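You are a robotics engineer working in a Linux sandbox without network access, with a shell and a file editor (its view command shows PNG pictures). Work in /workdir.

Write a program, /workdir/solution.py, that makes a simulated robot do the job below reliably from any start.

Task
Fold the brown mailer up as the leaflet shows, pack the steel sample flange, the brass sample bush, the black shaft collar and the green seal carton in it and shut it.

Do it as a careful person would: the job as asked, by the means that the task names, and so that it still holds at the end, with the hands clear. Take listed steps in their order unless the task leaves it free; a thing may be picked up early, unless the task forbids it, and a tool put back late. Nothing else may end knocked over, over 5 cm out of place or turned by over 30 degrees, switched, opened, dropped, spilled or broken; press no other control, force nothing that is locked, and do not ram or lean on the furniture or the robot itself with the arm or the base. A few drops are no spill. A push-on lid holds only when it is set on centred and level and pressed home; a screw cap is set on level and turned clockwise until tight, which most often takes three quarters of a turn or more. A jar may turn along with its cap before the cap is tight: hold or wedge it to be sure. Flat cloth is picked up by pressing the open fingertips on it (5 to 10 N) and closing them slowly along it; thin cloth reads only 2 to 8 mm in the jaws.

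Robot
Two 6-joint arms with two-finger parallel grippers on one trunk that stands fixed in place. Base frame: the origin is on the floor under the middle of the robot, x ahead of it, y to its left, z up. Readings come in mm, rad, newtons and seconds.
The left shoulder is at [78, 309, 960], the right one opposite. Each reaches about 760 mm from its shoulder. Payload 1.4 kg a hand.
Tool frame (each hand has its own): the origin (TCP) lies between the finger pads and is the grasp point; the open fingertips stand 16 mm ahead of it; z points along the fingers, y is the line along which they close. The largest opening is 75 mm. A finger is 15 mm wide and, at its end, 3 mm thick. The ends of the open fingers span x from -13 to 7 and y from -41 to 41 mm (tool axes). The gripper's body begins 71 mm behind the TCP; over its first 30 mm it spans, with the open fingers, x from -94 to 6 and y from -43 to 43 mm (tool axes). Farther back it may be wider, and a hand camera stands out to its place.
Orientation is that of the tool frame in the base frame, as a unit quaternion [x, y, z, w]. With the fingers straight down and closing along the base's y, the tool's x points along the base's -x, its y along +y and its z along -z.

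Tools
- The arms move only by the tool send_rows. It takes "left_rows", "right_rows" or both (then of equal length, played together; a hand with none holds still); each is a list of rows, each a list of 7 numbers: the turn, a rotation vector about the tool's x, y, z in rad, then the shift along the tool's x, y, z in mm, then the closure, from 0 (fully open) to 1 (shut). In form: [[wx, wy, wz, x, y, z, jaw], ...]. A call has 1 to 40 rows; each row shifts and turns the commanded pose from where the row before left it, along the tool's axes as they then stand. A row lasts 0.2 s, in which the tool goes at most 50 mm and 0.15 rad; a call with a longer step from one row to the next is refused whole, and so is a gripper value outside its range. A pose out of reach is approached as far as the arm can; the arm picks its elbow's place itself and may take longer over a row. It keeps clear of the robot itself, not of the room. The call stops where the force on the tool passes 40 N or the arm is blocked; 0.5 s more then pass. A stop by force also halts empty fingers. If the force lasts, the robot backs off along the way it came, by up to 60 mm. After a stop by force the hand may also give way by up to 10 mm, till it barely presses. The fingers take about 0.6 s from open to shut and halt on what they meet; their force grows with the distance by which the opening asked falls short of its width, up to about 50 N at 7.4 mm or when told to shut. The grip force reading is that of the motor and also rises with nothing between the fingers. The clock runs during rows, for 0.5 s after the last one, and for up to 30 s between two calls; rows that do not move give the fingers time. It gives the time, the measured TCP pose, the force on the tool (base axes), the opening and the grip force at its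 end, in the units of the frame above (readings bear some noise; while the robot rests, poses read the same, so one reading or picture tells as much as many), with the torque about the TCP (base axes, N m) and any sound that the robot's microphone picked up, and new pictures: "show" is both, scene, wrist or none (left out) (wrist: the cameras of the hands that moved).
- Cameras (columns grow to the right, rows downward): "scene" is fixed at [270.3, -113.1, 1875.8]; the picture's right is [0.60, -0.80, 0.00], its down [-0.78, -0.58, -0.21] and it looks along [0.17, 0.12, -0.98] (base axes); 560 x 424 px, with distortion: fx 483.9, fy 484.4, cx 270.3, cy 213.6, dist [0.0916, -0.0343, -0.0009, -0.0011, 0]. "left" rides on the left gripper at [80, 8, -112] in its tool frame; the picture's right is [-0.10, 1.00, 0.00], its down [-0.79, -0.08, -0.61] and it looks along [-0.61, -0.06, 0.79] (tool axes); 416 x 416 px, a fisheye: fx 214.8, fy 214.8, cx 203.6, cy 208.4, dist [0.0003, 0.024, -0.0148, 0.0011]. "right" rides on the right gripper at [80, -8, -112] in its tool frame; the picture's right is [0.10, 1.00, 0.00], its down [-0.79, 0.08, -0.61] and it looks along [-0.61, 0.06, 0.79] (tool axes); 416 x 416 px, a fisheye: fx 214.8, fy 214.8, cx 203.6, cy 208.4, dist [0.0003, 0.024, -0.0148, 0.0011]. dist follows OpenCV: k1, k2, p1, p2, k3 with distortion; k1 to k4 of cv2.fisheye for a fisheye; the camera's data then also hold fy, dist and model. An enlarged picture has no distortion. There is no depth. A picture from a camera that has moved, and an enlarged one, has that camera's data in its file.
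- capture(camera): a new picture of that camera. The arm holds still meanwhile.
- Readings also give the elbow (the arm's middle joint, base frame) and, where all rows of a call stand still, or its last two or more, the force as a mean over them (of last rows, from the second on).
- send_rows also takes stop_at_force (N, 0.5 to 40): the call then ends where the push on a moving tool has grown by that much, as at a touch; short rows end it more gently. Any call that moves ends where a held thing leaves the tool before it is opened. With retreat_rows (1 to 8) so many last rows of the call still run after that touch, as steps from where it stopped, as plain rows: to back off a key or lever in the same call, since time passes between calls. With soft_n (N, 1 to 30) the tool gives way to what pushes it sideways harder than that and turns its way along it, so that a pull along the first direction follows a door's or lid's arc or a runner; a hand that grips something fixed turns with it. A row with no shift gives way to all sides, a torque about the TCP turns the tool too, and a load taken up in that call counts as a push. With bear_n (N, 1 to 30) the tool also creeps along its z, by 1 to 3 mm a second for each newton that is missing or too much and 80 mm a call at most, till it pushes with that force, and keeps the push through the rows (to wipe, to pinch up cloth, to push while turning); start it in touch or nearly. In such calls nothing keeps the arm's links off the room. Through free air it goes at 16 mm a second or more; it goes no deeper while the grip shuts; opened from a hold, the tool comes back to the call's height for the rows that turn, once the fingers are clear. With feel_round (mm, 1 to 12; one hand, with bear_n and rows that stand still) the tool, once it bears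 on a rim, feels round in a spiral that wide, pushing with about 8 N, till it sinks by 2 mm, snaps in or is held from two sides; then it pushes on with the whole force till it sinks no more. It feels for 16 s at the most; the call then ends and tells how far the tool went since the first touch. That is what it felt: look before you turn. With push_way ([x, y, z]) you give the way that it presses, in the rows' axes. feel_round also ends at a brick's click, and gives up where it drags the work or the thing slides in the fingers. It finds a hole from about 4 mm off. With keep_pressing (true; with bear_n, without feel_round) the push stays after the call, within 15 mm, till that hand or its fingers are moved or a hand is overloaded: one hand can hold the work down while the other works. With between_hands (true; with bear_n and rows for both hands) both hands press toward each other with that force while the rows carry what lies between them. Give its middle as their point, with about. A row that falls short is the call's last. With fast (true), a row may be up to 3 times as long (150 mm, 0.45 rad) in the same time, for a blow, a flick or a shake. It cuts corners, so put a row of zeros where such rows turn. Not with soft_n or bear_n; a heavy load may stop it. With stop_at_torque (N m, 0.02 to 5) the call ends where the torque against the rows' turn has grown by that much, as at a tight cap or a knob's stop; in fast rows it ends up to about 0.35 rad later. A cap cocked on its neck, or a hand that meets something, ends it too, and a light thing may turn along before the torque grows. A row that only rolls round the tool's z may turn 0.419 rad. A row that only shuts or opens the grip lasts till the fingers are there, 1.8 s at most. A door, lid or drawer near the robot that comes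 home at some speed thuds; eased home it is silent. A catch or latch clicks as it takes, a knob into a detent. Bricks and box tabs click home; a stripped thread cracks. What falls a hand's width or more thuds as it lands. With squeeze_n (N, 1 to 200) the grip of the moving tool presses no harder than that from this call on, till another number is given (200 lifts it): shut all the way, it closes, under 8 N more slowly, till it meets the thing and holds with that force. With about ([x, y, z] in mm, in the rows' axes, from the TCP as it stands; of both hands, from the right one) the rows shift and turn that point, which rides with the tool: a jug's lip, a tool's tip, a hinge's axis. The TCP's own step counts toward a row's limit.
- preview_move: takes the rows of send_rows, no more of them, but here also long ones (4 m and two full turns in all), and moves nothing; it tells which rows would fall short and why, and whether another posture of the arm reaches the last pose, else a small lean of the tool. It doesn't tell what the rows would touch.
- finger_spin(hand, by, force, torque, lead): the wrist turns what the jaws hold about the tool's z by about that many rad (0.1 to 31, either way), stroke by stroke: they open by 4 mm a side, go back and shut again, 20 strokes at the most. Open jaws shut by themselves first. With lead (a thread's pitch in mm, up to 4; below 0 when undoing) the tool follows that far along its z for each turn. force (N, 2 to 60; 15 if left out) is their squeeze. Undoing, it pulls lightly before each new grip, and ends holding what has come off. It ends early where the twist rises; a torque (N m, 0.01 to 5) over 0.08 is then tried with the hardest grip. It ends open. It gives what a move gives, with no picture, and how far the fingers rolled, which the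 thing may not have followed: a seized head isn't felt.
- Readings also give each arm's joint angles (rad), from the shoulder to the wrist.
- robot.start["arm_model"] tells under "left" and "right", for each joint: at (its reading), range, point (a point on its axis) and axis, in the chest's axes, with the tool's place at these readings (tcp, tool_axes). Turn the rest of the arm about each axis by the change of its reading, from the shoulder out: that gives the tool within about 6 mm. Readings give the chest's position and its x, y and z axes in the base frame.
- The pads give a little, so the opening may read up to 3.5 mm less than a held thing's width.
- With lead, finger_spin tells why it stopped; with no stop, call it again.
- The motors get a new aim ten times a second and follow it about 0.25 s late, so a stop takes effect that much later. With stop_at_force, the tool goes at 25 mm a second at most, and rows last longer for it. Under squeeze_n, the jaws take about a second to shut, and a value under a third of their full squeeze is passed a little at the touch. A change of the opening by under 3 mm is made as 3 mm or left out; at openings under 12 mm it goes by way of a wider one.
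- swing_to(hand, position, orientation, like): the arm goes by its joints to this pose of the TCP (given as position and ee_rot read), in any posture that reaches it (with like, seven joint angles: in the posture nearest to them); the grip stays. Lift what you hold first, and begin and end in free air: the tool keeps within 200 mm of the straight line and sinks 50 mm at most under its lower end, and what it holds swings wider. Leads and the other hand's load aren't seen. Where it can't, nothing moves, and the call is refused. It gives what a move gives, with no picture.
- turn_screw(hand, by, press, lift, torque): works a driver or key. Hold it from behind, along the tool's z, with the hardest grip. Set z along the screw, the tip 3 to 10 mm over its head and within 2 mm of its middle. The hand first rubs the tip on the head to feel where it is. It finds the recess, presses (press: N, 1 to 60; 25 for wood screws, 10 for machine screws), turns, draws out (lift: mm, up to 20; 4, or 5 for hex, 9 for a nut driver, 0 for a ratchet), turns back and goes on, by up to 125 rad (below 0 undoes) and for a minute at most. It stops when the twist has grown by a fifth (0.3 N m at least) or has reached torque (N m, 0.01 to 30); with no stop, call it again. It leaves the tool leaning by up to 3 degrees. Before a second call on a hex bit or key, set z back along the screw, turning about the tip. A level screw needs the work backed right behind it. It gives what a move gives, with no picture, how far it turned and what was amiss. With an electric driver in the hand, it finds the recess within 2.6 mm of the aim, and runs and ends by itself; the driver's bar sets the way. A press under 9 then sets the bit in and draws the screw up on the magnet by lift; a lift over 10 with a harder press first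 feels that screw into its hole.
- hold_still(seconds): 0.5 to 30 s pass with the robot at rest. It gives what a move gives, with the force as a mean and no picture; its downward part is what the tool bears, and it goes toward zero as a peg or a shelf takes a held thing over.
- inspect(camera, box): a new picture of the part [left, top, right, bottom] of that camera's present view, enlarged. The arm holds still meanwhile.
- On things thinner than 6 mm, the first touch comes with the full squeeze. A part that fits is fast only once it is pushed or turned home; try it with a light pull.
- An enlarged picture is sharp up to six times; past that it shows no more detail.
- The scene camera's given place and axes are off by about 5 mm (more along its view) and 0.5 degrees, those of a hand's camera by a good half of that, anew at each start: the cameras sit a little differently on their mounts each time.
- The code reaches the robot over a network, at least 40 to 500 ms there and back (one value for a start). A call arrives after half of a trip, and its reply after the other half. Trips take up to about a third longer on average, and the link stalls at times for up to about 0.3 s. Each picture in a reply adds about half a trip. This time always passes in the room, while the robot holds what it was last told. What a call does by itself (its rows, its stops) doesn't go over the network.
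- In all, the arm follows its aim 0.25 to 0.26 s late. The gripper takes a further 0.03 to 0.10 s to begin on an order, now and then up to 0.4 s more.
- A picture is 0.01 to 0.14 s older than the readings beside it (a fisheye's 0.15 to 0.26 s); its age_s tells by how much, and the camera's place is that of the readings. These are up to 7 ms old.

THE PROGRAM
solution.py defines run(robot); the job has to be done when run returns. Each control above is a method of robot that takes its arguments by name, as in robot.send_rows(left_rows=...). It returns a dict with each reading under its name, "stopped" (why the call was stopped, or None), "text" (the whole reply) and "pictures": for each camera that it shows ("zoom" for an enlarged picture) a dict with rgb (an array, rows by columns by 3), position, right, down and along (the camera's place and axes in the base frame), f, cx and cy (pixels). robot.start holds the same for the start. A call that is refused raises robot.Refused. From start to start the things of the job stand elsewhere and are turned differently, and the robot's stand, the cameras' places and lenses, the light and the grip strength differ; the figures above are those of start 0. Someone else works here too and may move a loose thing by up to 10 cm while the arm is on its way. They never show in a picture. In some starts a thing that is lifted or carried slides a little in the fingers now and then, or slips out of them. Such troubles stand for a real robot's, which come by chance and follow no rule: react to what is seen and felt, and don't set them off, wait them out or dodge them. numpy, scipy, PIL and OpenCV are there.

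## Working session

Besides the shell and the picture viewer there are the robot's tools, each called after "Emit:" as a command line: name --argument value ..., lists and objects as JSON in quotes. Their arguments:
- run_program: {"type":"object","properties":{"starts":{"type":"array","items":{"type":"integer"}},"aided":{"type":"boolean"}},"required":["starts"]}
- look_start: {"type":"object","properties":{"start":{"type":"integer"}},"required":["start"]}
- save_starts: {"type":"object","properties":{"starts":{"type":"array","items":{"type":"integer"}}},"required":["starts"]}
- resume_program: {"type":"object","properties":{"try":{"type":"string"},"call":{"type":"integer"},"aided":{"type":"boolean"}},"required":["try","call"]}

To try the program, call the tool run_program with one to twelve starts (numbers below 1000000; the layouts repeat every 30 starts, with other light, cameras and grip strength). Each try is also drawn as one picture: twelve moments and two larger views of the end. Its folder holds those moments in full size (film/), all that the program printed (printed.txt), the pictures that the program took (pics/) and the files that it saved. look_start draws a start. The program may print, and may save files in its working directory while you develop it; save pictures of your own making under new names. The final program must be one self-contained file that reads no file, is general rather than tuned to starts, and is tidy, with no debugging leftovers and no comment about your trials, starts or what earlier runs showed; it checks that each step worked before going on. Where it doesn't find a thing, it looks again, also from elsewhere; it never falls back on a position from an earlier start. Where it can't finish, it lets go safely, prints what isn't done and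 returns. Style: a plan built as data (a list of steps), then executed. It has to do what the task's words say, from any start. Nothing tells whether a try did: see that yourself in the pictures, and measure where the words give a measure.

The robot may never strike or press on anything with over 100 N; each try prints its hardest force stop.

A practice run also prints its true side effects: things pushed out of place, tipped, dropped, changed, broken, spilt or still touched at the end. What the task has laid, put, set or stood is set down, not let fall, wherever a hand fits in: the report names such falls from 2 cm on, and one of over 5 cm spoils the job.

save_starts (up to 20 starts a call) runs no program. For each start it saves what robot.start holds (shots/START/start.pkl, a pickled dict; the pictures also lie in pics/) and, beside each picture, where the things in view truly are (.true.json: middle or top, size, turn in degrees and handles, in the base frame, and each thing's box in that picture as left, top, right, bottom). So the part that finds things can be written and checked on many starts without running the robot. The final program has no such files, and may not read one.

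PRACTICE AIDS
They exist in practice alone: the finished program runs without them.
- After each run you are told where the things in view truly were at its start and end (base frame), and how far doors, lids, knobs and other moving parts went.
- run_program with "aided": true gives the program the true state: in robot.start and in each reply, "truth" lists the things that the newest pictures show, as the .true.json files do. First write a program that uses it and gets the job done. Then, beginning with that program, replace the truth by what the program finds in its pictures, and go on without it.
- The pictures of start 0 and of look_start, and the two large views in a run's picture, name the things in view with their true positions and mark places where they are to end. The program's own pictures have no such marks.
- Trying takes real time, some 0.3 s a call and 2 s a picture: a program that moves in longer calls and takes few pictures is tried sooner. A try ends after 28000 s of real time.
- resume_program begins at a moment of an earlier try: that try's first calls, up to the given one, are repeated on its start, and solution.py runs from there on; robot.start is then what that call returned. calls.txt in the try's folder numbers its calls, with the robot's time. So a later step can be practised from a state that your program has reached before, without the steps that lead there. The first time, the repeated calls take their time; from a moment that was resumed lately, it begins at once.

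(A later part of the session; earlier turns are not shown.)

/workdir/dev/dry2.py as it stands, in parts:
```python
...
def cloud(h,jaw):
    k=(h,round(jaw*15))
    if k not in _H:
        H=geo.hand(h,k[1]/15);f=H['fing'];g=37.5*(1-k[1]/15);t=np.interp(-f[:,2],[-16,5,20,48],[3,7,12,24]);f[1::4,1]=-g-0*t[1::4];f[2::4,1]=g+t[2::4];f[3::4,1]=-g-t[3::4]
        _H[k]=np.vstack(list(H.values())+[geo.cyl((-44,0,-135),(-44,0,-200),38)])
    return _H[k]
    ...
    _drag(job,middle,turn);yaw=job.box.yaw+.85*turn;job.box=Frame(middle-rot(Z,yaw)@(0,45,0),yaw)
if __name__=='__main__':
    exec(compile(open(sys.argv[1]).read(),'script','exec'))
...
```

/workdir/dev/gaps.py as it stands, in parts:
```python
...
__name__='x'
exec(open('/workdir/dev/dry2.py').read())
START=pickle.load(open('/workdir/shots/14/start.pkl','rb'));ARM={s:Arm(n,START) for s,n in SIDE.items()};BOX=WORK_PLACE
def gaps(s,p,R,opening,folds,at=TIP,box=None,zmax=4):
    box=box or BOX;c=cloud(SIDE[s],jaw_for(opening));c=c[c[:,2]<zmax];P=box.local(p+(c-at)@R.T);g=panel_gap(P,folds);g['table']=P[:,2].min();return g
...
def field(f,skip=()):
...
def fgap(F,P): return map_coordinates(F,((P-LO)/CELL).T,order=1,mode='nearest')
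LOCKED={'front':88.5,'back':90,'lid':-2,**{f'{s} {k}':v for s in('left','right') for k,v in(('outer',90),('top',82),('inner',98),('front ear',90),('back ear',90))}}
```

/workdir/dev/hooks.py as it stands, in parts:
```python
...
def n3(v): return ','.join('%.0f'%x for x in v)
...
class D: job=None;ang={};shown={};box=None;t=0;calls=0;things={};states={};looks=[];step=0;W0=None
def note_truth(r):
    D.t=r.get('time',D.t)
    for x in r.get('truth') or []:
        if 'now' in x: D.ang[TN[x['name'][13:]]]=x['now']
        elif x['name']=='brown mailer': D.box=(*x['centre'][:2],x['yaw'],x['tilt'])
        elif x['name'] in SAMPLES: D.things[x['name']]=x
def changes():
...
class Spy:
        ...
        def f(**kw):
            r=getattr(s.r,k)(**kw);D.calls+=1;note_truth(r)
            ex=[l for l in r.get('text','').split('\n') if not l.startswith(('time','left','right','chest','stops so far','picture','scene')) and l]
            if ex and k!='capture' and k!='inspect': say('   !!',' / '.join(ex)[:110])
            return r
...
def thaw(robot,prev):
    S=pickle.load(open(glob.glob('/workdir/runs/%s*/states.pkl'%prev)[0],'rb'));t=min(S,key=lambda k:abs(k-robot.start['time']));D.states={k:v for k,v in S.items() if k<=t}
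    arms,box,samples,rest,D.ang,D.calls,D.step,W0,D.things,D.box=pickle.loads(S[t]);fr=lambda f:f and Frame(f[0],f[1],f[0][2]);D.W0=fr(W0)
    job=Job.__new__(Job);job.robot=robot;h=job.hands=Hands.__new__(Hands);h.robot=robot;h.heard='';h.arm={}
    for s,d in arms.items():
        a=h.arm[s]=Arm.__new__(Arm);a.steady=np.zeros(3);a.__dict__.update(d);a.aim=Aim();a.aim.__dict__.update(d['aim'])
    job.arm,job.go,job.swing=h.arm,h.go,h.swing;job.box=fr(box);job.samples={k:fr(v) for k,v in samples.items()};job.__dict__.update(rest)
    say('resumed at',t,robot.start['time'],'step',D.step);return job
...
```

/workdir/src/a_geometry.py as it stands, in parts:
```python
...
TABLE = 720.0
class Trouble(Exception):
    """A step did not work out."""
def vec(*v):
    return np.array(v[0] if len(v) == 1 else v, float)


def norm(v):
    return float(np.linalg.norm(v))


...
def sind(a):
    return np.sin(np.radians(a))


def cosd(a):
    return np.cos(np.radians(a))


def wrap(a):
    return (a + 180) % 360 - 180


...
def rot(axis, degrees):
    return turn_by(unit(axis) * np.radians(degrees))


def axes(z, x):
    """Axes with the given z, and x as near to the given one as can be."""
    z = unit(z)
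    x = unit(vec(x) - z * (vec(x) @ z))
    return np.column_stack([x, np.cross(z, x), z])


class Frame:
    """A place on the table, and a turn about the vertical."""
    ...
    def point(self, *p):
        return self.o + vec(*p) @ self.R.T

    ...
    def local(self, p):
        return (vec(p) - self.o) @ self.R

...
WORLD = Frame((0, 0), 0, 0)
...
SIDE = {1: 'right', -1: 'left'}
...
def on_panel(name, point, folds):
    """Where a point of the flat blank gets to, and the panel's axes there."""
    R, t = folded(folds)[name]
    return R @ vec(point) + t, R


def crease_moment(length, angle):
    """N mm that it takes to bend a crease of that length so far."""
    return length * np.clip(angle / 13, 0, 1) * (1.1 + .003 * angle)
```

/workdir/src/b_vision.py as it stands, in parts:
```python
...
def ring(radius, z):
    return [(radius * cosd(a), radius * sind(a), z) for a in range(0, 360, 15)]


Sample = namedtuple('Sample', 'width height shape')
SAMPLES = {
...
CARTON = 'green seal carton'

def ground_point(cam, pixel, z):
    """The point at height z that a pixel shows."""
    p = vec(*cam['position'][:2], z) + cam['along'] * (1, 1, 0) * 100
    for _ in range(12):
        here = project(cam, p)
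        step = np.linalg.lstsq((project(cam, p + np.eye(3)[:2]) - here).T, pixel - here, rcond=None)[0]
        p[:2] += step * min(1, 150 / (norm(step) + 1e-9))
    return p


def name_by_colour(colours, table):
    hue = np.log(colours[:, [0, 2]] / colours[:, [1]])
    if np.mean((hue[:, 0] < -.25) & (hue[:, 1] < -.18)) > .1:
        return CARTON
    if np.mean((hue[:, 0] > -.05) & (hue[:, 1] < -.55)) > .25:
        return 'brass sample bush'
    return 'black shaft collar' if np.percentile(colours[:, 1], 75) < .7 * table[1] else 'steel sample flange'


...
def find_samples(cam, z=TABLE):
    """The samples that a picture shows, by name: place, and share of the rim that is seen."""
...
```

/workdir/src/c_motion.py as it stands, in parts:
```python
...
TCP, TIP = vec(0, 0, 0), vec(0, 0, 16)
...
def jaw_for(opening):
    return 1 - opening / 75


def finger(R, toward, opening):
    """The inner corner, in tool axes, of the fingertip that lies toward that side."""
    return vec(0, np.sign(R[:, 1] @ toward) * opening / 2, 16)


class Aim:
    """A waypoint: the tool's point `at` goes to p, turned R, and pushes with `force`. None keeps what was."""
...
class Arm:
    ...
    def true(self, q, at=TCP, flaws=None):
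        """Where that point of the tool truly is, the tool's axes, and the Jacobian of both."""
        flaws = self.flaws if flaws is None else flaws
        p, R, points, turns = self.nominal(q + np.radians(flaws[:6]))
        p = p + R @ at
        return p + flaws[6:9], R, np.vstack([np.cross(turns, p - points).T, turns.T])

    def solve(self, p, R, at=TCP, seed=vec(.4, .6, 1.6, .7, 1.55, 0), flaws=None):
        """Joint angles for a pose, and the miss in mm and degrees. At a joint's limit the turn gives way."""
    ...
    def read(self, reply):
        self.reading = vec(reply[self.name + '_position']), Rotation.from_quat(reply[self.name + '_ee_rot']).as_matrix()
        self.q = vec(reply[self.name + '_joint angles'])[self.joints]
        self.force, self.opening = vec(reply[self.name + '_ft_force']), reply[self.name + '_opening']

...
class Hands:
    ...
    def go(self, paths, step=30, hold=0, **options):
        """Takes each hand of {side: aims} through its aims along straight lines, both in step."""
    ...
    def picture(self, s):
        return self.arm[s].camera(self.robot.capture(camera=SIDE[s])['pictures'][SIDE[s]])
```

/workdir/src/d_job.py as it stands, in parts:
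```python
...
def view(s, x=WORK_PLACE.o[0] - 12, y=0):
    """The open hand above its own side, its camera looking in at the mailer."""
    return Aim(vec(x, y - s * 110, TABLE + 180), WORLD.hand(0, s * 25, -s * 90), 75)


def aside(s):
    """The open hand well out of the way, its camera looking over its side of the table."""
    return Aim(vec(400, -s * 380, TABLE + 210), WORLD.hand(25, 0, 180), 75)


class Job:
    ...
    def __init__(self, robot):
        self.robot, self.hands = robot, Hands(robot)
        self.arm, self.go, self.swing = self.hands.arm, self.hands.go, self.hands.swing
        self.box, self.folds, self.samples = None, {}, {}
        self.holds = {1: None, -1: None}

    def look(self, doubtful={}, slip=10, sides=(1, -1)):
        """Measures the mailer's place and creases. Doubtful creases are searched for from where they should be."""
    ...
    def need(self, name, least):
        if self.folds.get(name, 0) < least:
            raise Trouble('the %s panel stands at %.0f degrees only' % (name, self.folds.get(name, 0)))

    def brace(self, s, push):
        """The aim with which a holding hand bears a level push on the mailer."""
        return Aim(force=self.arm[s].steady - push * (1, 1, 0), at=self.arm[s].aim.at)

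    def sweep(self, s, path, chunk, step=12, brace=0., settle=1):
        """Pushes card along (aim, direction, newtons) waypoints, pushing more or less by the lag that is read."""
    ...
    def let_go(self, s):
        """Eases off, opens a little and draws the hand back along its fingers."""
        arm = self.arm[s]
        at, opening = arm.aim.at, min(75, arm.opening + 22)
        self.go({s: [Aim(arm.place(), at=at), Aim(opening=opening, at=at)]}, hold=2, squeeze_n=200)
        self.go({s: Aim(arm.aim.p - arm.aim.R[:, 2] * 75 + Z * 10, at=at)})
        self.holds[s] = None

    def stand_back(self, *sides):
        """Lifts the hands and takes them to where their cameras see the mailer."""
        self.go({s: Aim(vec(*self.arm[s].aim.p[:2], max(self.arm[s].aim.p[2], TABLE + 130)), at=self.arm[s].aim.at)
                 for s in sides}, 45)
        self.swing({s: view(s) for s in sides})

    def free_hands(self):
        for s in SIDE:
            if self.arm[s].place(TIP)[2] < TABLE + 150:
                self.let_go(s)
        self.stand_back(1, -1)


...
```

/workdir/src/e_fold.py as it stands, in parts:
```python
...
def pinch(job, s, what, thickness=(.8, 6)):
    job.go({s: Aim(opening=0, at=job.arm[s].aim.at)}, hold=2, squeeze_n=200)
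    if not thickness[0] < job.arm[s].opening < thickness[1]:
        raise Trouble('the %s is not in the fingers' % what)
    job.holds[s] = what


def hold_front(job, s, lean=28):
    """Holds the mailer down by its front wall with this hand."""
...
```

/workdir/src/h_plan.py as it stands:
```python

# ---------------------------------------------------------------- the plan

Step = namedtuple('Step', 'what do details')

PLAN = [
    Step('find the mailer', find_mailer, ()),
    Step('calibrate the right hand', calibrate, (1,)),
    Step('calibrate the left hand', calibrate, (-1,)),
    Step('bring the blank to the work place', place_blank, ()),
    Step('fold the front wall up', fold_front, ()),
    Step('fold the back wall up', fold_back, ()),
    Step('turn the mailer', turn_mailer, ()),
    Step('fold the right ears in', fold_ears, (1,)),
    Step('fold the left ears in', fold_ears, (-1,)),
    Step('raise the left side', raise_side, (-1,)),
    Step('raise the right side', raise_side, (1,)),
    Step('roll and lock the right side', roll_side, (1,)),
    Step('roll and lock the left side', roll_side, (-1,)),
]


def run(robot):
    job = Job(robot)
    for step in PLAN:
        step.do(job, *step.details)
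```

```bash
cd /workdir && cat shots/14/pics/000_scene.true.json | head -c 3500; echo; python3 - <<'E'
import json
for s in range(30):
    t=json.load(open(f'shots/{s}/pics/000_scene.true.json'))['things']
    o=[]
    for n in('brown mailer','steel sample flange','brass sample bush','black shaft collar','green seal carton'):
        x=[a for a in t if a['name']==n]
        if x:
            x=x[0];c=x.get('centre') or x.get('top');o.append('%s %4.0f %4.0f'%(n.split()[-1][:3],c[0],c[1])+(' %4.0f'%x['yaw'] if n[0] in 'g' or 'mailer' in n else ''))
        else: o.append(n.split()[-1]+' -')
    print(s,' | '.join(o))
E
```

```text
{"time_s": 0.0, "things": [{"name": "brown mailer", "centre": [414.0, -15.0, 721.0], "size": [186.0, 103.0, 3.0], "yaw": -84.0, "tilt": 0, "foot_top_z": [720.0, 723.0], "box": [180, 230, 265, 279]}, {"name": "steel sample flange", "centre": [363.0, 288.0, 729.0], "size": [48.0, 48.0, 19.0], "yaw": -167.0, "tilt": 0, "foot_top_z": [720.0, 739.0], "box": [70, 259, 95, 282]}, {"name": "brown mailer inside", "top": [418.0, -15.0, 723.0], "size": [142.0, 76.0], "yaw": -84.0}, {"name": "brass sample bush", "centre": [500.0, 265.0, 730.0], "size": [34.0, 34.0, 20.0], "yaw": 93.0, "tilt": 0, "foot_top_z": [720.0, 740.0]}, {"name": "black shaft collar", "centre": [505.0, -233.0, 729.0], "size": [40.0, 40.0, 18.0], "yaw": 64.0, "tilt": 0, "foot_top_z": [720.0, 738.0], "box": [311, 210, 328, 229]}, {"name": "green seal carton", "centre": [566.0, -346.0, 729.0], "size": [56.0, 38.0, 19.0], "yaw": -19.0, "tilt": 0, "foot_top_z": [720.0, 739.0], "box": [356, 183, 380, 212]}, {"name": "brown mailer left front ear", "centre": [324.0, 89.0, 721.0], "handles": [[326.0, 106.0, 721.0]], "moves": "turns", "axis": [0.99, 0.1, 0.0], "pivot": [324.0, 66.0, 721.0], "now":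 -0.0, "shut_open": [90.0, 0.0], "box": [160, 280, 182, 305]}, {"name": "brown mailer left outer wall", "centre": [402.0, 107.0, 721.0], "moves": "turns", "axis": [0.99, 0.1, 0.0], "pivot": [405.0, 78.0, 721.0], "now": -0.0, "shut_open": [90.0, 0.0], "box": [153, 234, 181, 281]}, {"name": "brown mailer left wall top", "centre": [398.0, 139.0, 721.0], "moves": "turns", "axis": [0.99, 0.1, 0.0], "pivot": [399.0, 135.0, 721.0], "now": -0.0, "shut_open": [90.0, 0.0], "box": [151, 240, 155, 279]}, {"name": "brown mailer left inner wall", "centre": [395.0, 170.0, 721.0], "handles": [[393.0, 191.0, 721.0]], "moves": "turns", "axis": [0.99, 0.1, 0.0], "pivot": [398.0, 142.0, 721.0], "now": -0.0, "shut_open": [90.0, 0.0], "box": [125, 240, 152, 279]}, {"name": "brown mailer front wall", "centre": [334.0, -23.0, 721.0], "moves": "turns", "axis": [-0.1, 0.99, 0.0], "pivot": [363.0, -20.0, 721.0], "now": 0.0, "shut_open": [90.0, 0.0], "box": [181, 274, 265, 305]}, {"name": "brown mailer left back ear", "centre": [481.0, 105.0, 721.0], "handles": [[476.0, 121.0, 721.0]], "moves": "turns", "axis": [0.99, 0.1, 0.0], "pivot": [486.0, 83.0, 721.0], "now": 0.0, "shut_open": [90.0, 0.0], "box": [170, 211, 183, 234]}, {"name": "brown mailer back wall", "centre": [494.0, -7.0, 721.0], "moves": "turns", "axis": [0.1, -0.99, 0.0], "pivot": [465.0, -10.0, 721.0], "now": -0.0, "shut_open": [90.0, 0.0], "box": [182, 206, 261, 234]}, {"name": "brown mailer right front ear", "centre": [347.0, -135.0, 721.0], "handles": [[352.0, -151.0, 721.0]], "moves": "turns", "axis": [-0.99, -0.1, 0.0], "pivot": [342.0, -113.0, 721.0], "now": -0.0, "shut_open": [90.0, 0.0], "box": [263, 275, 285, 299]}, {"name": "brown mailer left lid wing", "centre": [563.0, 104.0, 721.0], "handles": [[571.0, 125.0, 721.0]], "moves":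 "turns", "axis": [0.99, 0.1, 0.0], "pivot": [563.0, 83.0, 721.0], "now": 0.0, "shut_open": [90.0, 0.0], "box": [165, 174, 186, 210]}, {"name": "brown mailer right outer wall", "centre": [427.0, -137.0, 721.0], "moves": "turns", "axis": [-0.99, -0.1, 0.0], "pivot": [424.0, -108.0, 721.0], "now": -0.0, "shut_open": [90.0, 0.0], "box": [262, 228, 290, 275]}]}
0 mai  533  -89   50 | fla  601  240 | bus  542  153 | col  563 -438 | car  560 -297  -30
1 mai  448  155  -68 | fla  526  396 | bus  623  416 | col  577  -61 | car  663 -325  -59
2 mai  393   41 -120 | fla  593  308 | bus  451  365 | col  622 -182 | car  464 -298  -83
3 mai  387   27  -90 | fla  505  419 | bus  330  317 | col  581 -182 | car  406 -259 -142
4 mai  459 -147 -102 | fla  440  139 | bus  657   74 | col  589 -423 | car  576 -513  -82
5 mai  381   29 -103 | fla  369  367 | bus  642  194 | col  421 -310 | car  534 -273  -59
6 mai  418  -70  -97 | fla  386  281 | bus  548  138 | col  586 -376 | car  610 -284   77
7 mai  433  -92  -81 | fla  423  196 | bus  573  195 | col  561 -293 | car  363 -327   10
8 mai  340    5 -111 | fla  405  369 | bus  452  275 | col  546 -225 | car  413 -379  164
9 mai  443  -66 -100 | fla  561  138 | bus  507  231 | col  527 -385 | car  428 -337  178
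10 mai  469   59 -101 | fla  404  313 | bus  690  257 | col  426 -301 | car  494 -210   33
11 mai  470 -146  -53 | fla  533  315 | bus  483  210 | col  455 -424 | car  669 -376 -179
12 mai  508   22 -137 | fla  554  270 | bus  395  184 | col  543 -303 | car  427 -246   94
13 mai  402  -75 -116 | fla  287  226 | bus  563  191 | col  458 -284 | car  548 -313 -116
14 mai  414  -15  -84 | fla  363  288 | bus  500  265 | col  505 -233 | car  566 -346  -19
15 mai  370  107 -116 | fla  425  379 | bus  617  174 | col  516 -195 | car  382 -257  -68
16 mai  411   11   39 | fla  471  241 | bus  397  398 | col  400 -371 | car  453 -226  -53
17 mai  434   11  -19 | fla  416  380 | bus  499  440 | col  355 -165 | car  691 -200   59
18 mai  342  -94  -82 | fla  280  221 | bus  354  233 | col  445 -372 | car  354 -369  108
19 mai  489    8   47 | fla  636  334 | bus  448  278 | col  612 -355 | car  504 -324  122
20 mai  535 -125   49 | fla  460  132 | bus  578   81 | col  578 -409 | car  491 -465  131
21 mai  436   30 -104 | fla  446  288 | bus  573  208 | col  524 -455 | car  594 -201  -25
22 mai  480  -49   35 | fla  552  299 | bus  357  329 | col  374 -241 | car  594 -240 -100
23 mai  433   72  -55 | fla  471  307 | bus  344  326 | col  703 -175 | car  476 -256   36
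24 mai  473  -49  -91 | fla  593  198 | bus  677  139 | col  437 -379 | car  636 -343  -45
25 mai  403   71  -71 | fla  504  443 | bus  540  352 | col  567  -75 | car  624 -211   52
26 mai  476   19  -80 | fla  460  326 | bus  355  495 | col  561 -292 | car  417 -241  -32
27 mai  396   22   65 | fla  309  255 | bus  511  339 | col  335 -333 | car  541 -326   -6
28 mai  455   64  -64 | fla  497  312 | bus  578  363 | col  463 -233 | car  560 -257  100
29 mai  392   78 -119 | fla  537  280 | bus  669  253 | col  603 -141 | car  411 -195 -154
```

```bash
cd /workdir && cat dev/geo.py | head -40; cat > dev/packmap.py <<'E'
exec(open('/workdir/dev/gaps.py').read())
F=field(LOCKED,('base',))
def thin(h,w):
    c=cloud(h,jaw_for(w));g=w/2;f=c[c[:,2]>-54].copy();t=np.interp(-f[:,2],[-16,5,20,48],[3,7,12,24]);f[:,1]=np.sign(f[:,1])*np.minimum(g+t,44)
    b=c[c[:,2]<=-54].copy();b[:,1]=np.clip(b[:,1],-44,44)
    return np.vstack([np.unique(f.round(1),axis=0),b[::2]])-vec(0,0,11)
us=np.arange(-66,67,12);vs=np.arange(36,-31,-6)
for w,h in((26,16),(34,14.5),(40,13)):
    C=thin('right',w+8);best={}
    for b in range(210,391,15):
        for l in range(0,46,5):
            P=C@(rot(Z,b)@rot(Y,l)@axes(-Z,X)).T+(0,0,3+h);P=P[P[:,2]>22]
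            for u in us:
                for v in vs:
                    g=fgap(F,P+(u,v,0)).min()
                    if min(g,9)-l/30>best.get((u,v),(-9,))[0]: best[u,v]=min(g,9)-l/30,g,b,l
    print('w',w,len(C));print('    ',' '.join('%9d'%u for u in us))
    for v in vs: print('%4d'%v,' '.join('%2.0f/%3d/%2d'%best[u,v][1:] if best[u,v][1]>2.5 else '        .' for u in us))
E
OMP_NUM_THREADS=1 timeout 560 python3 dev/packmap.py
```

```text
import sys,pickle,re
sys.path.insert(0,'/workdir/dev')
from lib import *
from scipy.spatial import cKDTree
def box(x,y,z,d=8):
    g=[np.linspace(a,b,max(2,int(abs(b-a)/d)+1)) for a,b in(x,y,z)]
    P=np.stack(np.meshgrid(*g,indexing='ij'),-1)
    m=np.ones(P.shape[:3],bool);m[1:-1,1:-1,1:-1]=False
    return P[m]
def cyl(a,b,r,d=8):
    a,b=A(a),A(b);z=unit(b-a);R=frame(z,X_ if abs(z[0])<.8 else Y_);o=[]
    for t in np.linspace(0,1,max(2,int(np.linalg.norm(b-a)/d)+1)):
        for rr in ([r] if 0<t<1 else [r,r*.5]):
            for p in np.linspace(0,6.283,max(4,int(6.283*rr/d)),endpoint=False): o.append(a+t*(b-a)+rr*(R[:,0]*np.cos(p)+R[:,1]*np.sin(p)))
    return np.array(o)
def fingers(jaw,d=3):
    o=[];g=37.5*(1-jaw)
    for z in np.arange(16,-54,-d):
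        x0=np.interp(-z,[-16,5,26,39,46,60],[-6,-23,-42,-62,-90,-90]);x1=np.interp(-z,[-16,10,45],[6,8,13]);t=np.interp(-z,[-16,5,20,48],[3,7,12,24])
        x2=min(x1,np.interp(-z,[-16,10,53],[6,8,13]))
        for x in np.linspace(x0,x2,max(2,int((x2-x0)/d)+1)):
            for y in(g,min(g+t,48)): o+=[(x,y,z),(x,-y,z)]
    return np.array(o)
def hand(h,jaw):
    s=1 if h=='left' else -1
    return {'fing':fingers(jaw),'body':box((-90,12),(-48,48),(-88,-53)),'motor':cyl((-44,0,-88),(-44,0,-135),30),
            'cam':box((68,92),(8*s-12,8*s+12),(-124,-100)),'stick':cyl((0,8*s,-95),(75,8*s,-115),6)}
def arm(h,K,q,jaw):
    p,R,J,P=K.fk(q,True);Wx=J[3:].T
    o={k:p+v@R.T for k,v in hand(h,jaw).items()}
    c5=p+R@A(-44,0,-166)
    o['j5']=cyl(c5-Wx[4]*40,c5+Wx[4]*40,30)
    o['l4']=cyl(P[4],P[4]+(P[3]-c5),25)
    o['j4']=cyl(P[3]-Wx[3]*35,P[3]+Wx[3]*35,30)
    o['fore']=cyl(P[2],P[3],32,12)
    return o
def gap(a,b):
    best=(1e9,)
    for k,u in a.items():
        T=cKDTree(u)
w 26 1306
           -66       -54       -42       -30       -18        -6         6        18        30        42        54        66
  36         .         .         .         .         .         .         .         .         .         .         .         .
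  30         .         .         .         .         .         .         .         .         .         .         .         .
  24         .         .         .  5/270/45  5/270/45  5/270/45  5/270/45  5/270/45  5/270/45         .         .         .
  18         .         .         . 10/270/45 10/270/45 10/270/45 10/270/45 10/270/45 10/270/45         .         .         .
  12         .         .         .  8/270/40  8/270/40  8/270/40  8/270/40  8/270/40  8/270/40         .         .         .
   6         .         .         .  7/270/40  7/270/40  7/270/40  7/270/40  7/270/40  7/270/40         .         .         .
   0  6/360/35  6/360/20  6/360/10  6/360/ 5  6/360/ 0  6/360/ 0  6/360/ 0  6/360/ 0  6/360/ 0  6/360/ 0  6/360/ 0  6/360/ 0
  -6  5/360/35  8/360/25 10/360/15  9/360/ 5  9/360/ 0 12/360/ 0 12/360/ 0 12/360/ 0 12/360/ 0 12/360/ 0 12/360/ 0  9/360/ 0
 -12  3/375/40  6/375/30  7/375/25  7/375/25  7/375/25  7/375/25  7/375/25  7/375/25  7/375/25  6/360/ 0  6/360/ 0  6/360/ 0
 -18  3/375/40  4/375/35  5/270/20  5/270/20  5/270/20  5/270/20  5/270/20  5/270/20  5/270/20  5/270/20         .         .
 -24         .         .  4/270/15  4/270/15  4/270/15  4/270/15  4/270/15  4/270/15  4/270/15  4/270/15         .         .
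 -30         .         .         .         .         .         .         .         .         .         .         .         .
w 34 1306
           -66       -54       -42       -30       -18        -6         6        18        30        42        54        66
  36         .         .         .         .         .         .         .         .         .         .         .         .
  30         .         .         .         .         .         .         .         .         .         .         .         .
  24         .         .         .  5/270/45  5/270/45  5/270/45  5/270/45  5/270/45  5/270/45         .         .         .
  18         .         .         . 10/270/45 10/270/45 10/270/45 10/270/45 10/270/45 10/270/45         .         .         .
  12         .         .         .  8/270/40  8/270/40  8/270/40  8/270/40  8/270/40  8/270/40         .         .         .
   6         .         .         .  6/270/40  6/270/40  6/270/40  6/270/40  6/270/40  6/270/40         .         .         .
   0  6/360/35  6/360/25  6/360/15  6/360/ 5  6/360/ 0  6/360/ 0  6/360/ 0  6/360/ 0  6/360/ 0  6/360/ 0  6/360/ 0  6/360/ 0
  -6         .  5/360/20  6/360/10  7/360/ 5  8/360/ 0  8/360/ 0  8/360/ 0  8/360/ 0  8/360/ 0  8/360/ 0  8/360/ 0  8/360/ 0
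 -12  3/375/40  5/375/30  5/375/30  6/270/25  6/270/25  6/270/25  6/270/25  6/270/25  6/270/25         .         .         .
 -18         .         .         .  5/270/20  5/270/20  5/270/20  5/270/20  5/270/20  5/270/20         .         .         .
 -24         .         .         .  3/270/15  3/270/15  3/270/15  3/270/15  3/270/15  3/270/15  3/270/15         .         .
 -30         .         .  3/360/10  3/360/ 5  3/360/ 0  3/360/ 0  3/360/ 0  3/360/ 0  3/360/ 0  3/360/ 0  3/360/ 0  3/360/ 0
w 40 1306
           -66       -54       -42       -30       -18        -6         6        18        30        42        54        66
  36         .         .         .         .         .         .         .         .         .         .         .         .
  30         .         .         .         .         .         .         .         .         .         .         .         .
  24         .         .         .  5/270/45  5/270/45  5/270/45  5/270/45  5/270/45  5/270/45         .         .         .
  18         .         .         . 10/270/45 10/270/45 10/270/45 10/270/45 10/270/45 10/270/45         .         .         .
  12         .         .         .  8/270/40  8/270/40  8/270/40  8/270/40  8/270/40  8/270/40         .         .         .
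   6         .         .         .  6/270/35  6/270/35  6/270/35  6/270/35  6/270/35  6/270/35         .         .         .
   0  6/360/35  6/360/25  6/360/15  6/360/ 5  6/360/ 5  6/360/ 0  6/360/ 0  6/360/ 0  6/360/ 0  6/360/ 0  6/360/ 0  6/360/ 0
  -6         .         .  4/375/20  5/270/30  5/270/30  5/270/30  5/270/30  5/270/30  5/270/30  4/360/ 0  4/360/ 0  4/360/ 0
 -12         .  3/375/35         .  6/270/25  6/270/25  6/270/25  6/270/25  6/270/25  6/270/25         .         .         .
 -18         .         .         .  5/270/20  5/270/20  5/270/20  5/270/20  5/270/20  5/270/20         .         .         .
 -24         .         .         .  3/270/15  3/270/15  3/270/15  3/270/15  3/270/15  3/270/15         .         .         .
 -30  5/360/35  5/360/20  6/360/15  6/360/ 5  6/360/ 0  6/360/ 0  6/360/ 0  6/360/ 0  6/360/ 0  6/360/ 0  6/360/ 0  6/360/ 0
```

```bash
cd /workdir && python3 - <<'E'
import json,glob,numpy as np
names=set()
for s in range(30):
    T={}
    for f in glob.glob(f'shots/{s}/pics/*.true.json'):
        for a in json.load(open(f))['things']: T[a['name']]=a
    names|={n for n in T if not n.startswith('brown mailer')}
    L=[a for n,a in T.items() if 'leaf' in n or 'stand' in n]
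    it=[T[n]['centre'][:2] for n in('steel sample flange','brass sample bush','black shaft collar','green seal carton')]
    if s<3: print(L)
    for a in L[:1]:
        c=np.array(a.get('centre') or a.get('top'));print(s,c,a['size'],a['yaw'],'nearest',[ (np.array(i)-c[:2]).tolist() for i in sorted(it,key=lambda i:np.hypot(*(i-c[:2])))[:1]])
print(names)
E
cat dev/log.sh dev/mk.sh dev/u1.py dev/u2.py; tail -32 runs/049*/log.txt
```

```text
[]
[]
[]
{'green seal carton', 'steel sample flange', 'black shaft collar', 'brass sample bush'}
#!/bin/sh
d=$(ls -dt /workdir/runs/*${1}* | head -1); echo $d; cat $d/log.txt | tail -n ${2:-200}
#!/bin/sh
cd /workdir; if [ $# -gt 0 ]; then cat src/*.py dev/hooks.py $@ > solution.py; else cat src/*.py > solution.py; fi
def run(robot):
    steps(begin(robot))
def run(robot):
    steps(begin(robot,'049'))
c228 R 64,-17,77 e3,-1,-6 F3,-0,3 rt=52
c229 R 53,-14,60 e-2,2,2 F0,1,3 op70 ri=30 rt=70 rw=-2
c230 R 56,-14,49 e-2,2,3 F-0,0,4 op62 ri=45
c231 R 59,-14,43 e1,2,-3 F1,1,-0 op45 ri=42 rt=84
c232 R 97,-11,16 e0,-1,-3 F2,-2,2 op27 ri=63 rt=92
c233 R 82,-12,20 e0,1,-1 F1,-1,1 op25 ri=68
c234 R 89,-11,21 e-1,2,-0 F1,-1,1 op9 ri=110 rt=70
c235 R 91,-10,20 e1,1,-1 F1,-2,1 op9
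   !! heard: click
c236 R 91,-15,11 e2,-4,-10 F-2,1,11 op9 fw=88 ri=98 rt=82
c237 R 91,-14,11 e-1,1,-0 F-0,0,17 op8
c238 L -70,48,105 e2,-3,-3 F1,-0,0 op24
c239 L -131,51,162 e-2,-4,-4 F-0,-2,-1 op24
c240 L -131,51,161 e-2,-4,-4 F0,-1,-1 op24
   look c243 err 1,-2,-0.2
== c243 t511 12 roll and lock the left side
c244 L -225,-19,125 e0,-3,-0 F1,-2,1
c245 L -174,-20,61 e1,-4,-1 F-1,0,2
c246 L -129,-20,90 e5,-4,0 F-0,2,-2 lfe=87 lo=70
c247 L -80,-18,95 e-0,-2,-1 F-2,-1,0 lfe=90 lo=90 lt=16 li=12
c248 L -65,-18,82 e-3,-2,-1 F-1,-1,3 lt=44
c249 L -56,-21,55 e-1,-5,-2 F-0,2,3 op70 lt=91
c250 L -59,-20,46 e-0,-4,0 F-1,0,5 op62 lt=99 li=16
c251 L -59,-21,44 e-1,-5,-2 F-0,-0,1 op45 li=20
c252 L -96,-18,22 e1,-2,2 F-0,-1,1 op30 li=46
c253 L -83,-18,24 e-1,-5,3 F-3,-3,2 op25 li=58
c254 L -85,-17,27 e5,-4,6 F-3,-2,4 op19 lt=91 li=72
c255 L -85,-17,28 e-0,0,1 F-0,1,-1 op20
c256 L -88,-23,23 e-3,-6,-5 F-2,3,8 op20 li=75 @415,6,-91,0
c257 L -90,-26,21 e-5,-9,-6 F-0,4,15 op20
TROUBLE the tab has not clicked
== c257 t539 trouble
```

View /workdir/shots/24/pics/000_scene.png

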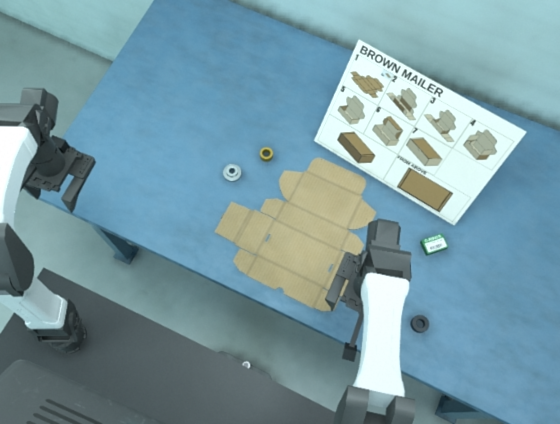

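```bash
cd /workdir
python3 - <<'E'
import re
p='src/b_vision.py';t=open(p).read()
a=t.index("Sample = namedtuple");b=t.index("def ground_point")
t=t[:a]+'''FLANGE, BUSH, COLLAR, CARTON = 'steel sample flange', 'brass sample bush', 'black shaft collar', 'green seal carton'
Sample = namedtuple('Sample', 'radius grip_width grip_height shape')
SAMPLES = {FLANGE: Sample(24, 26, 15, vec(ring(24, 0) + ring(24, 6) + ring(13, 19))),
           BUSH: Sample(17, 34, 13.5, vec(ring(17, 0) + ring(17, 20))),
           COLLAR: Sample(20, 40, 12, vec(ring(20, 0) + ring(20, 18))),
           CARTON: Sample(32, 38, 12, vec([(u, v, z) for u in (-28, 28) for v in (-19, 19) for z in (0, 19)]))}


'''+t[b:]
t=t.replace("        return 'brass sample bush'\n    return 'black shaft collar' if np.percentile(colours[:, 1], 75) < .7 * table[1] else 'steel sample flange'","        return BUSH\n    return COLLAR if np.percentile(colours[:, 1], 75) < .7 * table[1] else FLANGE")
open(p,'w').write(t)
p='src/d_job.py';t=open(p).read()
t=t.replace("self.box, self.folds, self.samples = None, {}, {}","self.box, self.folds, self.samples, self.packed = None, {}, {}, set()")
open(p,'w').write(t)
p='src/h_plan.py';t=open(p).read()
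t=t.replace("    Step('roll and lock the left side', roll_side, (-1,)),\n","""    Step('roll and lock the left side', roll_side, (-1,)),
    *[Step('pack the ' + name, pack, (name,)) for name in SAMPLES],
    Step('fold the left wing in', fold_wing, (-1,)),
    Step('fold the right wing in', fold_wing, (1,)),
    Step('fold the flap', fold_flap, ()),
    Step('shut the lid', shut_lid, ()),
""")
t=t.replace("    Step('bring the blank to the work place', place_blank, ()),","    Step('bring the blank to the work place', place_blank, ()),")
open(p,'w').write(t)
p='dev/hooks.py';t=open(p).read()
t=t.replace("job.box=fr(box);","job.box=fr(box);job.packed=set();")
t=t.replace("        elif x['name'] in SAMPLES: D.things[x['name']]=x","        elif x['name'] in SAMPLES: D.things[x['name']]=x")
t=t.replace("    return o\nclass Spy","""    for k,x in D.things.items():
        c=vec(x['centre']);b=D.box and Frame(D.box[:2],D.box[2]).local(c)
        if norm(c-D.shown.get(k,c))>=1.5: o+=' [%s %s%s]'%(k.split()[-1],'in '+n3(b) if D.box and abs(b[0])<110 and abs(b[1])<70 else n3(c-Z*TABLE),' tilt %d'%x['tilt'] if x.get('tilt') else '')
        if k not in D.shown or norm(c-D.shown[k])>=1.5: D.shown[k]=c
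    return o
class Spy""")
open(p,'w').write(t)
E
cat > src/f_pack.py <<'E'

# ---------------------------------------------------------------- the samples

# The hand that takes a sample, its place in the mailer, and the camera's bearing and the lean with which the hand fits in.
Slot = namedtuple('Slot', 'side u v camera lean')
SLOTS = {FLANGE: Slot(-1, -57, -4, 180, 10), BUSH: Slot(-1, -8, 25, 270, 45),
         COLLAR: Slot(1, -8, -16, 270, 22), CARTON: Slot(1, 46, -4, 0, 15)}
PAD = vec(0, 0, 11)


def leaning(bearing, lean):
    """Tool axes with the camera at that bearing, and the fingers leaning away from it."""
    return rot(Z, bearing) @ rot(Y, lean) @ axes(-Z, X)


def lookouts(s):
    return [aside(s)] + [Aim(vec(x, -s * y, TABLE + 235), WORLD.hand(lean, 0, 180), 75) for x, y, lean in (
        (480, 230, 40), (340, 300, 12), (470, 480, 35), (470, 90, 40))]


def find_sample(job, name):
    """Looks for a sample from one place after another, and notes its neighbour too."""
    s = SLOTS[name].side
    for aim in lookouts(s):
        job.swing({s: aim})
        found = find_samples(job.hands.picture(s))
        job.samples.update({n: place for n, (place, _) in found.items() if SLOTS[n].side == s and n not in job.packed})
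        if name in found:
            return
    raise Trouble('the %s is not found' % name)


def room_round(job, name, p, R):
    """How far the open hand stays from the other samples, the folded mailer, the robot and the leaflet."""
    half = SAMPLES[name].grip_width / 2 + 17
    hand = vec([(x, side * y, z) for side in (1, -1) for x, y, z in (
        (6, half, 16), (-6, half, 16), (-23, half + 3, -5), (8, half + 3, -10), (-42, 44, -26), (-92, 44, -50),
        (-92, 44, -95), (12, 44, -55), (92, 18, -112), (-44, 40, -190))])
    points = p + (hand - PAD) @ R.T
    gaps = [points[:, 0].min() - 195, max(630, p[0] + 55) - points[:, 0].max()]
    for other, place in job.samples.items():
        if other != name and other not in job.packed:
            q = place.local(points)
            gaps.append(np.maximum(np.hypot(q[:, 0], q[:, 1]) - SAMPLES[other].radius, q[:, 2] - 22).min())
    if job.folds.get('back', 0) > 45:
        gaps.append((np.abs(job.box.local(points)) - (135, 60, 215)).max(1).min())
    return min(gaps)


def choose_grip(job, name, leans):
    """The bearing and lean with which the hand best reaches a sample, or None."""
    s, place = SLOTS[name].side, job.samples[name]
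    arm, p, options = job.arm[s], place.point(0, 0, SAMPLES[name].grip_height), []
    for lean in leans:
        for bearing in place.yaw + np.arange(0, 360, 180 if name == CARTON else 15):
            R, swing = leaning(bearing, lean), s * wrap(bearing - 180)
            if -70 < swing < 135:
                q, miss, tilt = map(vec, zip(*[arm.solve(p + Z * up, R, PAD) for up in (0, 80)]))
                slack, room = np.minimum(q - arm.range[:, 0], arm.range[:, 1] - q).min(), room_round(job, name, p, R)
                if (miss + tilt).max() < 1 and slack > .14 and room > 0:
                    options.append((min(room, 20) + 30 * min(slack, .4) - abs(swing - 15) / 20 - abs(lean - 25) / 10,
                                    180 + s * swing, lean))
    return max(options)[1:] if options else None


def lower(job, s, p, **options):
    """Takes the pads down to p, making good the miss that is read on the way."""
    arm = job.arm[s]
    job.go({s: Aim(p + Z * 26, at=PAD)}, 15, hold=1, **options)
    job.go({s: Aim(p + .8 * np.clip(arm.aim.p - arm.place(), -8, 8), at=PAD)}, 9, hold=1, **options)
    if arm.place()[2] > p[2] + 8:
        job.go({s: Aim(p + Z * 80, at=PAD)}, **options)
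        raise Trouble('something is under the hand')


def check_grip(job, name):
    s = SLOTS[name].side
    job.holds[s] = name if abs(job.arm[s].opening + 1 - SAMPLES[name].grip_width) < 5 else None
    if not job.holds[s]:
        raise Trouble('the %s is not in the fingers' % name)


def pick(job, name, leans):
    """Takes a sample from the table, after a last look from just above it. Gives the lean of the hand."""
    s, sample = SLOTS[name].side, SAMPLES[name]
    for _ in range(4):
        grip, place = choose_grip(job, name, leans), job.samples[name]
        if grip is None:
            raise Trouble('the %s cannot be reached' % name)
        job.swing({s: Aim(place.point(0, 0, sample.grip_height + 75), leaning(*grip), sample.grip_width + 26, at=PAD)})
        found = find_samples(job.hands.picture(s))
        if name not in found:
            find_sample(job, name)
            continue
        seen = job.samples[name] = found[name][0]
        turn = wrap(2 * (seen.yaw - place.yaw)) / 2 * (name == CARTON)
        if norm(seen.o - place.o) < 15 and abs(turn) < 12:
            job.go({s: Aim(seen.point(0, 0, 60), leaning(grip[0] + turn, grip[1]), at=PAD)})
            lower(job, s, seen.point(0, 0, sample.grip_height))
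            job.go({s: Aim(opening=0, at=PAD)}, hold=6, squeeze_n=14 if name == CARTON else 30)
            check_grip(job, name)
            job.go({s: Aim(job.arm[s].aim.p + Z * 35, at=PAD)}, 15, carrying=True)
            return grip[1]
    raise Trouble('the %s does not keep its place' % name)


def set_down(job, name, p):
    """Stands the held sample there and opens just enough to leave it."""
    s = SLOTS[name].side
    check_grip(job, name)
    lower(job, s, p + Z * (SAMPLES[name].grip_height - 2), carrying=True)
    check_grip(job, name)
    job.go({s: Aim(opening=SAMPLES[name].grip_width + 8, at=PAD)}, hold=2, squeeze_n=200)
    job.holds[s] = None


def set_aside(job, name):
    """Puts a sample where it is out of the way and easy to reach."""
    s = SLOTS[name].side
    lean = pick(job, name, (10, 20, 30, 40, 47))
    others = [place.o for other, place in job.samples.items() if other != name and other not in job.packed]
    spot = max((vec(x, -s * y, TABLE) for y in (410, 490) for x in (420, 520)),
               key=lambda p: min([95] + [norm(p - o) for o in others]))
    job.go({s: Aim(spot + Z * 48, leaning(180 + s * 25, lean), at=PAD)}, 25, carrying=True)
    set_down(job, name, spot)
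    job.go({s: Aim(job.arm[s].aim.p + Z * 70, at=PAD)})
    job.samples[name] = Frame(spot, 180 + s * 25)


def pack(job, name):
    slot, box = SLOTS[name], job.box
    s, R = slot.side, leaning(box.yaw + slot.camera, slot.lean)
    if job.holds[s] != name:
        job.free_hands()
        job.swing({-s: view(-s, y=s * 90)}, hold=0)
        find_sample(job, name)
        if choose_grip(job, name, [slot.lean]) is None:
            set_aside(job, name)
        pick(job, name, [slot.lean])
        job.go({s: [Aim(box.point(s * 200, -30, 52), R, at=PAD), Aim(box.point(s * 165, -30, 95), at=PAD)]}, 25, carrying=True)
    back = np.clip(slot.v + 18, 0, 25)
    job.go({s: Aim(box.point(slot.u, slot.v - back, 95), R, at=PAD)}, 25, hold=1, carrying=True)
    job.look({'lid': job.folds['lid']})
    set_down(job, name, job.box.point(slot.u, slot.v, 3))
    job.packed.add(name)
    p = job.arm[s].aim.p
    job.go({s: [Aim(p + Z * 22, at=PAD), Aim(p + box.way(0, -back, 85), at=PAD)]}, 15)
    job.stand_back(s)
E
cat > src/g_shut.py <<'E'

# ---------------------------------------------------------------- wings, flap and lid

def fold_wing(job, s):
    """Pushes a wing round with one finger and pinches it to the lid, so that it springs back to square."""
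    hold_front(job, -s)
    box, name = job.box, SIDE[s] + ' wing'
    R = box.hand(-s * 62, 0, 90 - s * 90)

    def spot(a, opening, off=0., push=0.):
        lid = job.folds['lid'] + 9 * max(cosd(a), -.2) * np.clip(a / 13, 0, 1) * (push > 0)
        p, turned = on_panel(name, (s * 110, 146, -np.interp(a, (0, 90, 150), (4, 4, 0)) - off),
                             {**job.folds, name: a, 'lid': lid})
        way = box.way(turned[:, 2])
        return Aim(box.point(p), R, opening, way * push, finger(R, -box.way(Y), opening)), way
    begin = job.folds.get(name, 0)
    near = spot(begin, 60, 14)[0]
    job.swing({s: Aim(near.p + box.way(s * 65, 5, 35), R, 60, at=near.at)})
    job.go({s: near}, 20)
    job.sweep(s, [(*spot(a, 60), .9 * crease_moment(90, a) / 28 * np.clip((a - begin) / (13 + .7 * begin), 0, 1))
                  for a in np.linspace(begin + 8, 135, 12)], 3, brace=.5)
    job.go({s: [spot(138, 32, push=4)[0], spot(152, 18, push=2)[0], spot(165, 8)[0]], -s: job.brace(-s, Z)}, 4, hold=5)
    job.go({s: [spot(150, 25)[0], spot(130, 45)[0], spot(110, 60)[0], spot(90, 60, 5)[0], spot(88, 60, 60)[0]]}, 12)
    job.stand_back(s)
    job.look({name: 90, 'lid': job.folds['lid']})
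    job.need(name, 84)


def flap_grip(box, lid, flap, back=0., **aim):
    """The right hand astride its corner of the flap."""
    p, R = on_panel('flap', (50, 239, 1.5), {'back': 89, 'lid': lid, 'flap': flap})
    R = box.R @ R @ axes((-sind(48), -cosd(48), 0), X)
    return Aim(box.point(p) - R[:, 2] * back, R, at=TCP, **aim)


def fold_flap(job):
    """Takes the flap in the fingers and turns it square to the lid."""
    hold_front(job, -1)
    box, lid, flap = job.box, job.folds['lid'], job.folds['flap']
    job.swing({1: flap_grip(box, lid, flap, 60, opening=45)})
    job.go({1: flap_grip(box, lid, flap)}, 15)
    pinch(job, 1, 'flap')
    job.go({1: [flap_grip(box, -2, a) for a in np.linspace(flap, 100, 8)[1:]]}, 8, hold=3)
    job.go({1: [flap_grip(box, 0, a) for a in (80, 62, 48)]}, 8)
    job.let_go(1)
    job.stand_back(1)
    job.look({'flap': 46, 'lid': 0})
    job.need('flap', 35)


def flap_push(job, lid, flap, off=0.):
    """The shut right hand on the outside of the flap, and the way to push there."""
    p, R = on_panel('flap', (-18, 241, -2.5 - off), {'back': 89, 'lid': lid, 'flap': flap})
    hand = job.box.hand(-20, np.interp(lid + flap, (60, 170), (0, 40)), 0)
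    return Aim(job.box.point(p), hand, 0), job.box.way(R[:, 2])


def lid_press(job, s, lid, off=0., **aim):
    p = on_panel('lid', (s * 42, 178, -3 - off), {'back': 89, 'lid': lid})[0]
    return Aim(job.box.point(p), job.box.hand(-s * 30, -8, 90 - s * 90), 0, **aim)


def shut_lid(job):
    """The right hand steers the flap in behind the front wall while the left backs the mailer; the left presses it home."""
    job.free_hands()
    job.look({'lid': job.folds['lid'], 'flap': job.folds['flap']})
    box, lid, flap = job.box, job.folds['lid'], job.folds['flap']

    def stroke(*stages):
        return [(*flap_push(job, a, b), min(4.3 * (b - flap), crease_moment(155, b)) / 32) for a, b in stages]
    job.swing({1: flap_push(job, lid, flap, 50)[0], -1: Aim(box.point(-150, 90, 150), box.hand(40, -15, 180), 0)})
    job.go({1: flap_push(job, lid, flap, 8)[0]}, 15)
    job.sweep(1, stroke(*np.linspace((lid, flap), (max(lid, 34), 88), 9)[1:]), 4, 8, settle=0)
    job.go({-1: [Aim(box.point(-85, 72, 55)), Aim(box.point(-45, 66, 12))]}, 20)
    job.go({-1: [Aim(box.point(-45, 64, 4)), Aim(force=-Z * 8)]}, 8)
    job.sweep(1, stroke((42, 97), (48, 105), (53, 111)), 3, 6)
    job.sweep(1, stroke((58, 111), (63, 110), (68, 107)), 3, 6, settle=0)
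    job.go({1: Aim(job.arm[1].place(), force=box.way(0, 3, -2))})
    p = job.arm[-1].place()
    job.go({-1: [Aim(p), Aim(p + box.way(-20, 15, 110)), lid_press(job, -1, 66, 22)]}, 25)
    job.go({-1: [lid_press(job, -1, 66), lid_press(job, -1, 70, force=-Z * 3)]}, 6, hold=1)
    p = job.arm[1].place()
    job.go({1: [Aim(p + box.way(0, -25, 8)), Aim(p + box.way(40, -45, 70))]}, 15)
    job.go({-1: [lid_press(job, -1, a, force=-Z * n) for a, n in ((77, 5), (84, 7), (91, 9))]}, 4, hold=10)
    job.go({-1: [Aim(job.arm[-1].place(), force=-Z * 2), lid_press(job, -1, 88, 40)]}, 8)
    job.stand_back(1, -1)
    job.look({'lid': 88, 'flap': 90})
    job.need('lid', 84)
E
cat >> dev/dry2.py <<'E'
E
python3 - <<'E'
p='/workdir/dev/dry2.py';t=open(p).read()
t=t.replace("if __name__=='__main__':","""def find_samples(cam):
    return {n:(D.job.samples.get(n) or Frame(x['centre'],x['yaw']),1) for n,x in D.things.items()}
_check=check_grip
def check_grip(job,name): job.holds[SLOTS[name].side]=name
if __name__=='__main__':""")
open(p,'w').write(t)
E
python3 dev/dry2.py dev/u1.py 14 2>&1 | tail -70
```

```text
== c0 t0 0 find the mailer
  rl run:2/find_mailer:99 g385 h99 t237 x168..408 j0.08 l0  
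  ~rl run:2/find_mailer:100 g410 h99 t220 x176..467 j0.15 l0  
== c1 t0 1 calibrate the right hand
  ~r run:2/calibrate:150 g429 h99 t81 x234..508 j0.55 l7  
== c1 t0 2 calibrate the left hand
  ~l run:2/calibrate:150 g262 h99 t78 x235..566 j0.11 l0  
== c1 t0 3 bring the blank to the work place
== c1 t0 4 fold the front wall up
== c1 t0 5 fold the back wall up
== c1 t0 6 turn the mailer
  l run:2/turn_mailer:146 g162 h99 t74 x186..386 j0.74 l0  
== c1 t0 7 fold the right ears in
== c1 t0 8 fold the left ears in
== c1 t0 9 raise the left side
== c1 t0 10 raise the right side
== c1 t0 11 roll and lock the right side
== c1 t0 12 roll and lock the left side
== c1 t0 13 pack the steel sample flange
  ~l pack:148/stand_back:80 g178 h99 t152 x317..446 j0.63 l0 l.fl:6 
== c1 t0 14 pack the brass sample bush
== c1 t0 15 pack the black shaft collar
  ~r pack:148/stand_back:80 g101 h99 t139 x241..471 j0.63 l0 r.fl:5 
== c1 t0 16 pack the green seal carton
  ~r pack:148/stand_back:80 g191 h99 t156 x318..446 j0.63 l0 r.fl:6 
== c1 t0 17 fold the left wing in
== c1 t0 18 fold the right wing in
== c1 t0 19 fold the flap
  r run:2/fold_flap:43 g108 h32 t115 x213..493 j0.05 l17  
  r run:2/fold_flap:44 g109 h32 t123 x211..442 j0.05 l12  
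== c1 t0 20 shut the lid
  ~rl free_hands:86/stand_back:80 g149 h99 t136 x288..445 j0.63 l0 l.fl:5 
  ~rl run:2/shut_lid:71 g108 h63 t155 x344..569 j0.05 l2  
  r run:2/shut_lid:72 g108 h52 t202 x385..502 j0.09 l0  
  r run:2/shut_lid:78 g84 h87 t72 x184..353 j0.89 l0  
  l run:2/shut_lid:81 g60 h11 t96 x339..459 j0.78 l0  
  r run:2/shut_lid:83 g74 h23 t76 x135..340 j0.73 l0  
  rl shut_lid:86/stand_back:78 g108 h53 t139 x135..447 j0.73 l0  
  ~rl shut_lid:86/stand_back:80 g65 h2 t121 x166..454 j0.63 l0 l.fl:-1 r.fl:2 
== c1 t0 end
```

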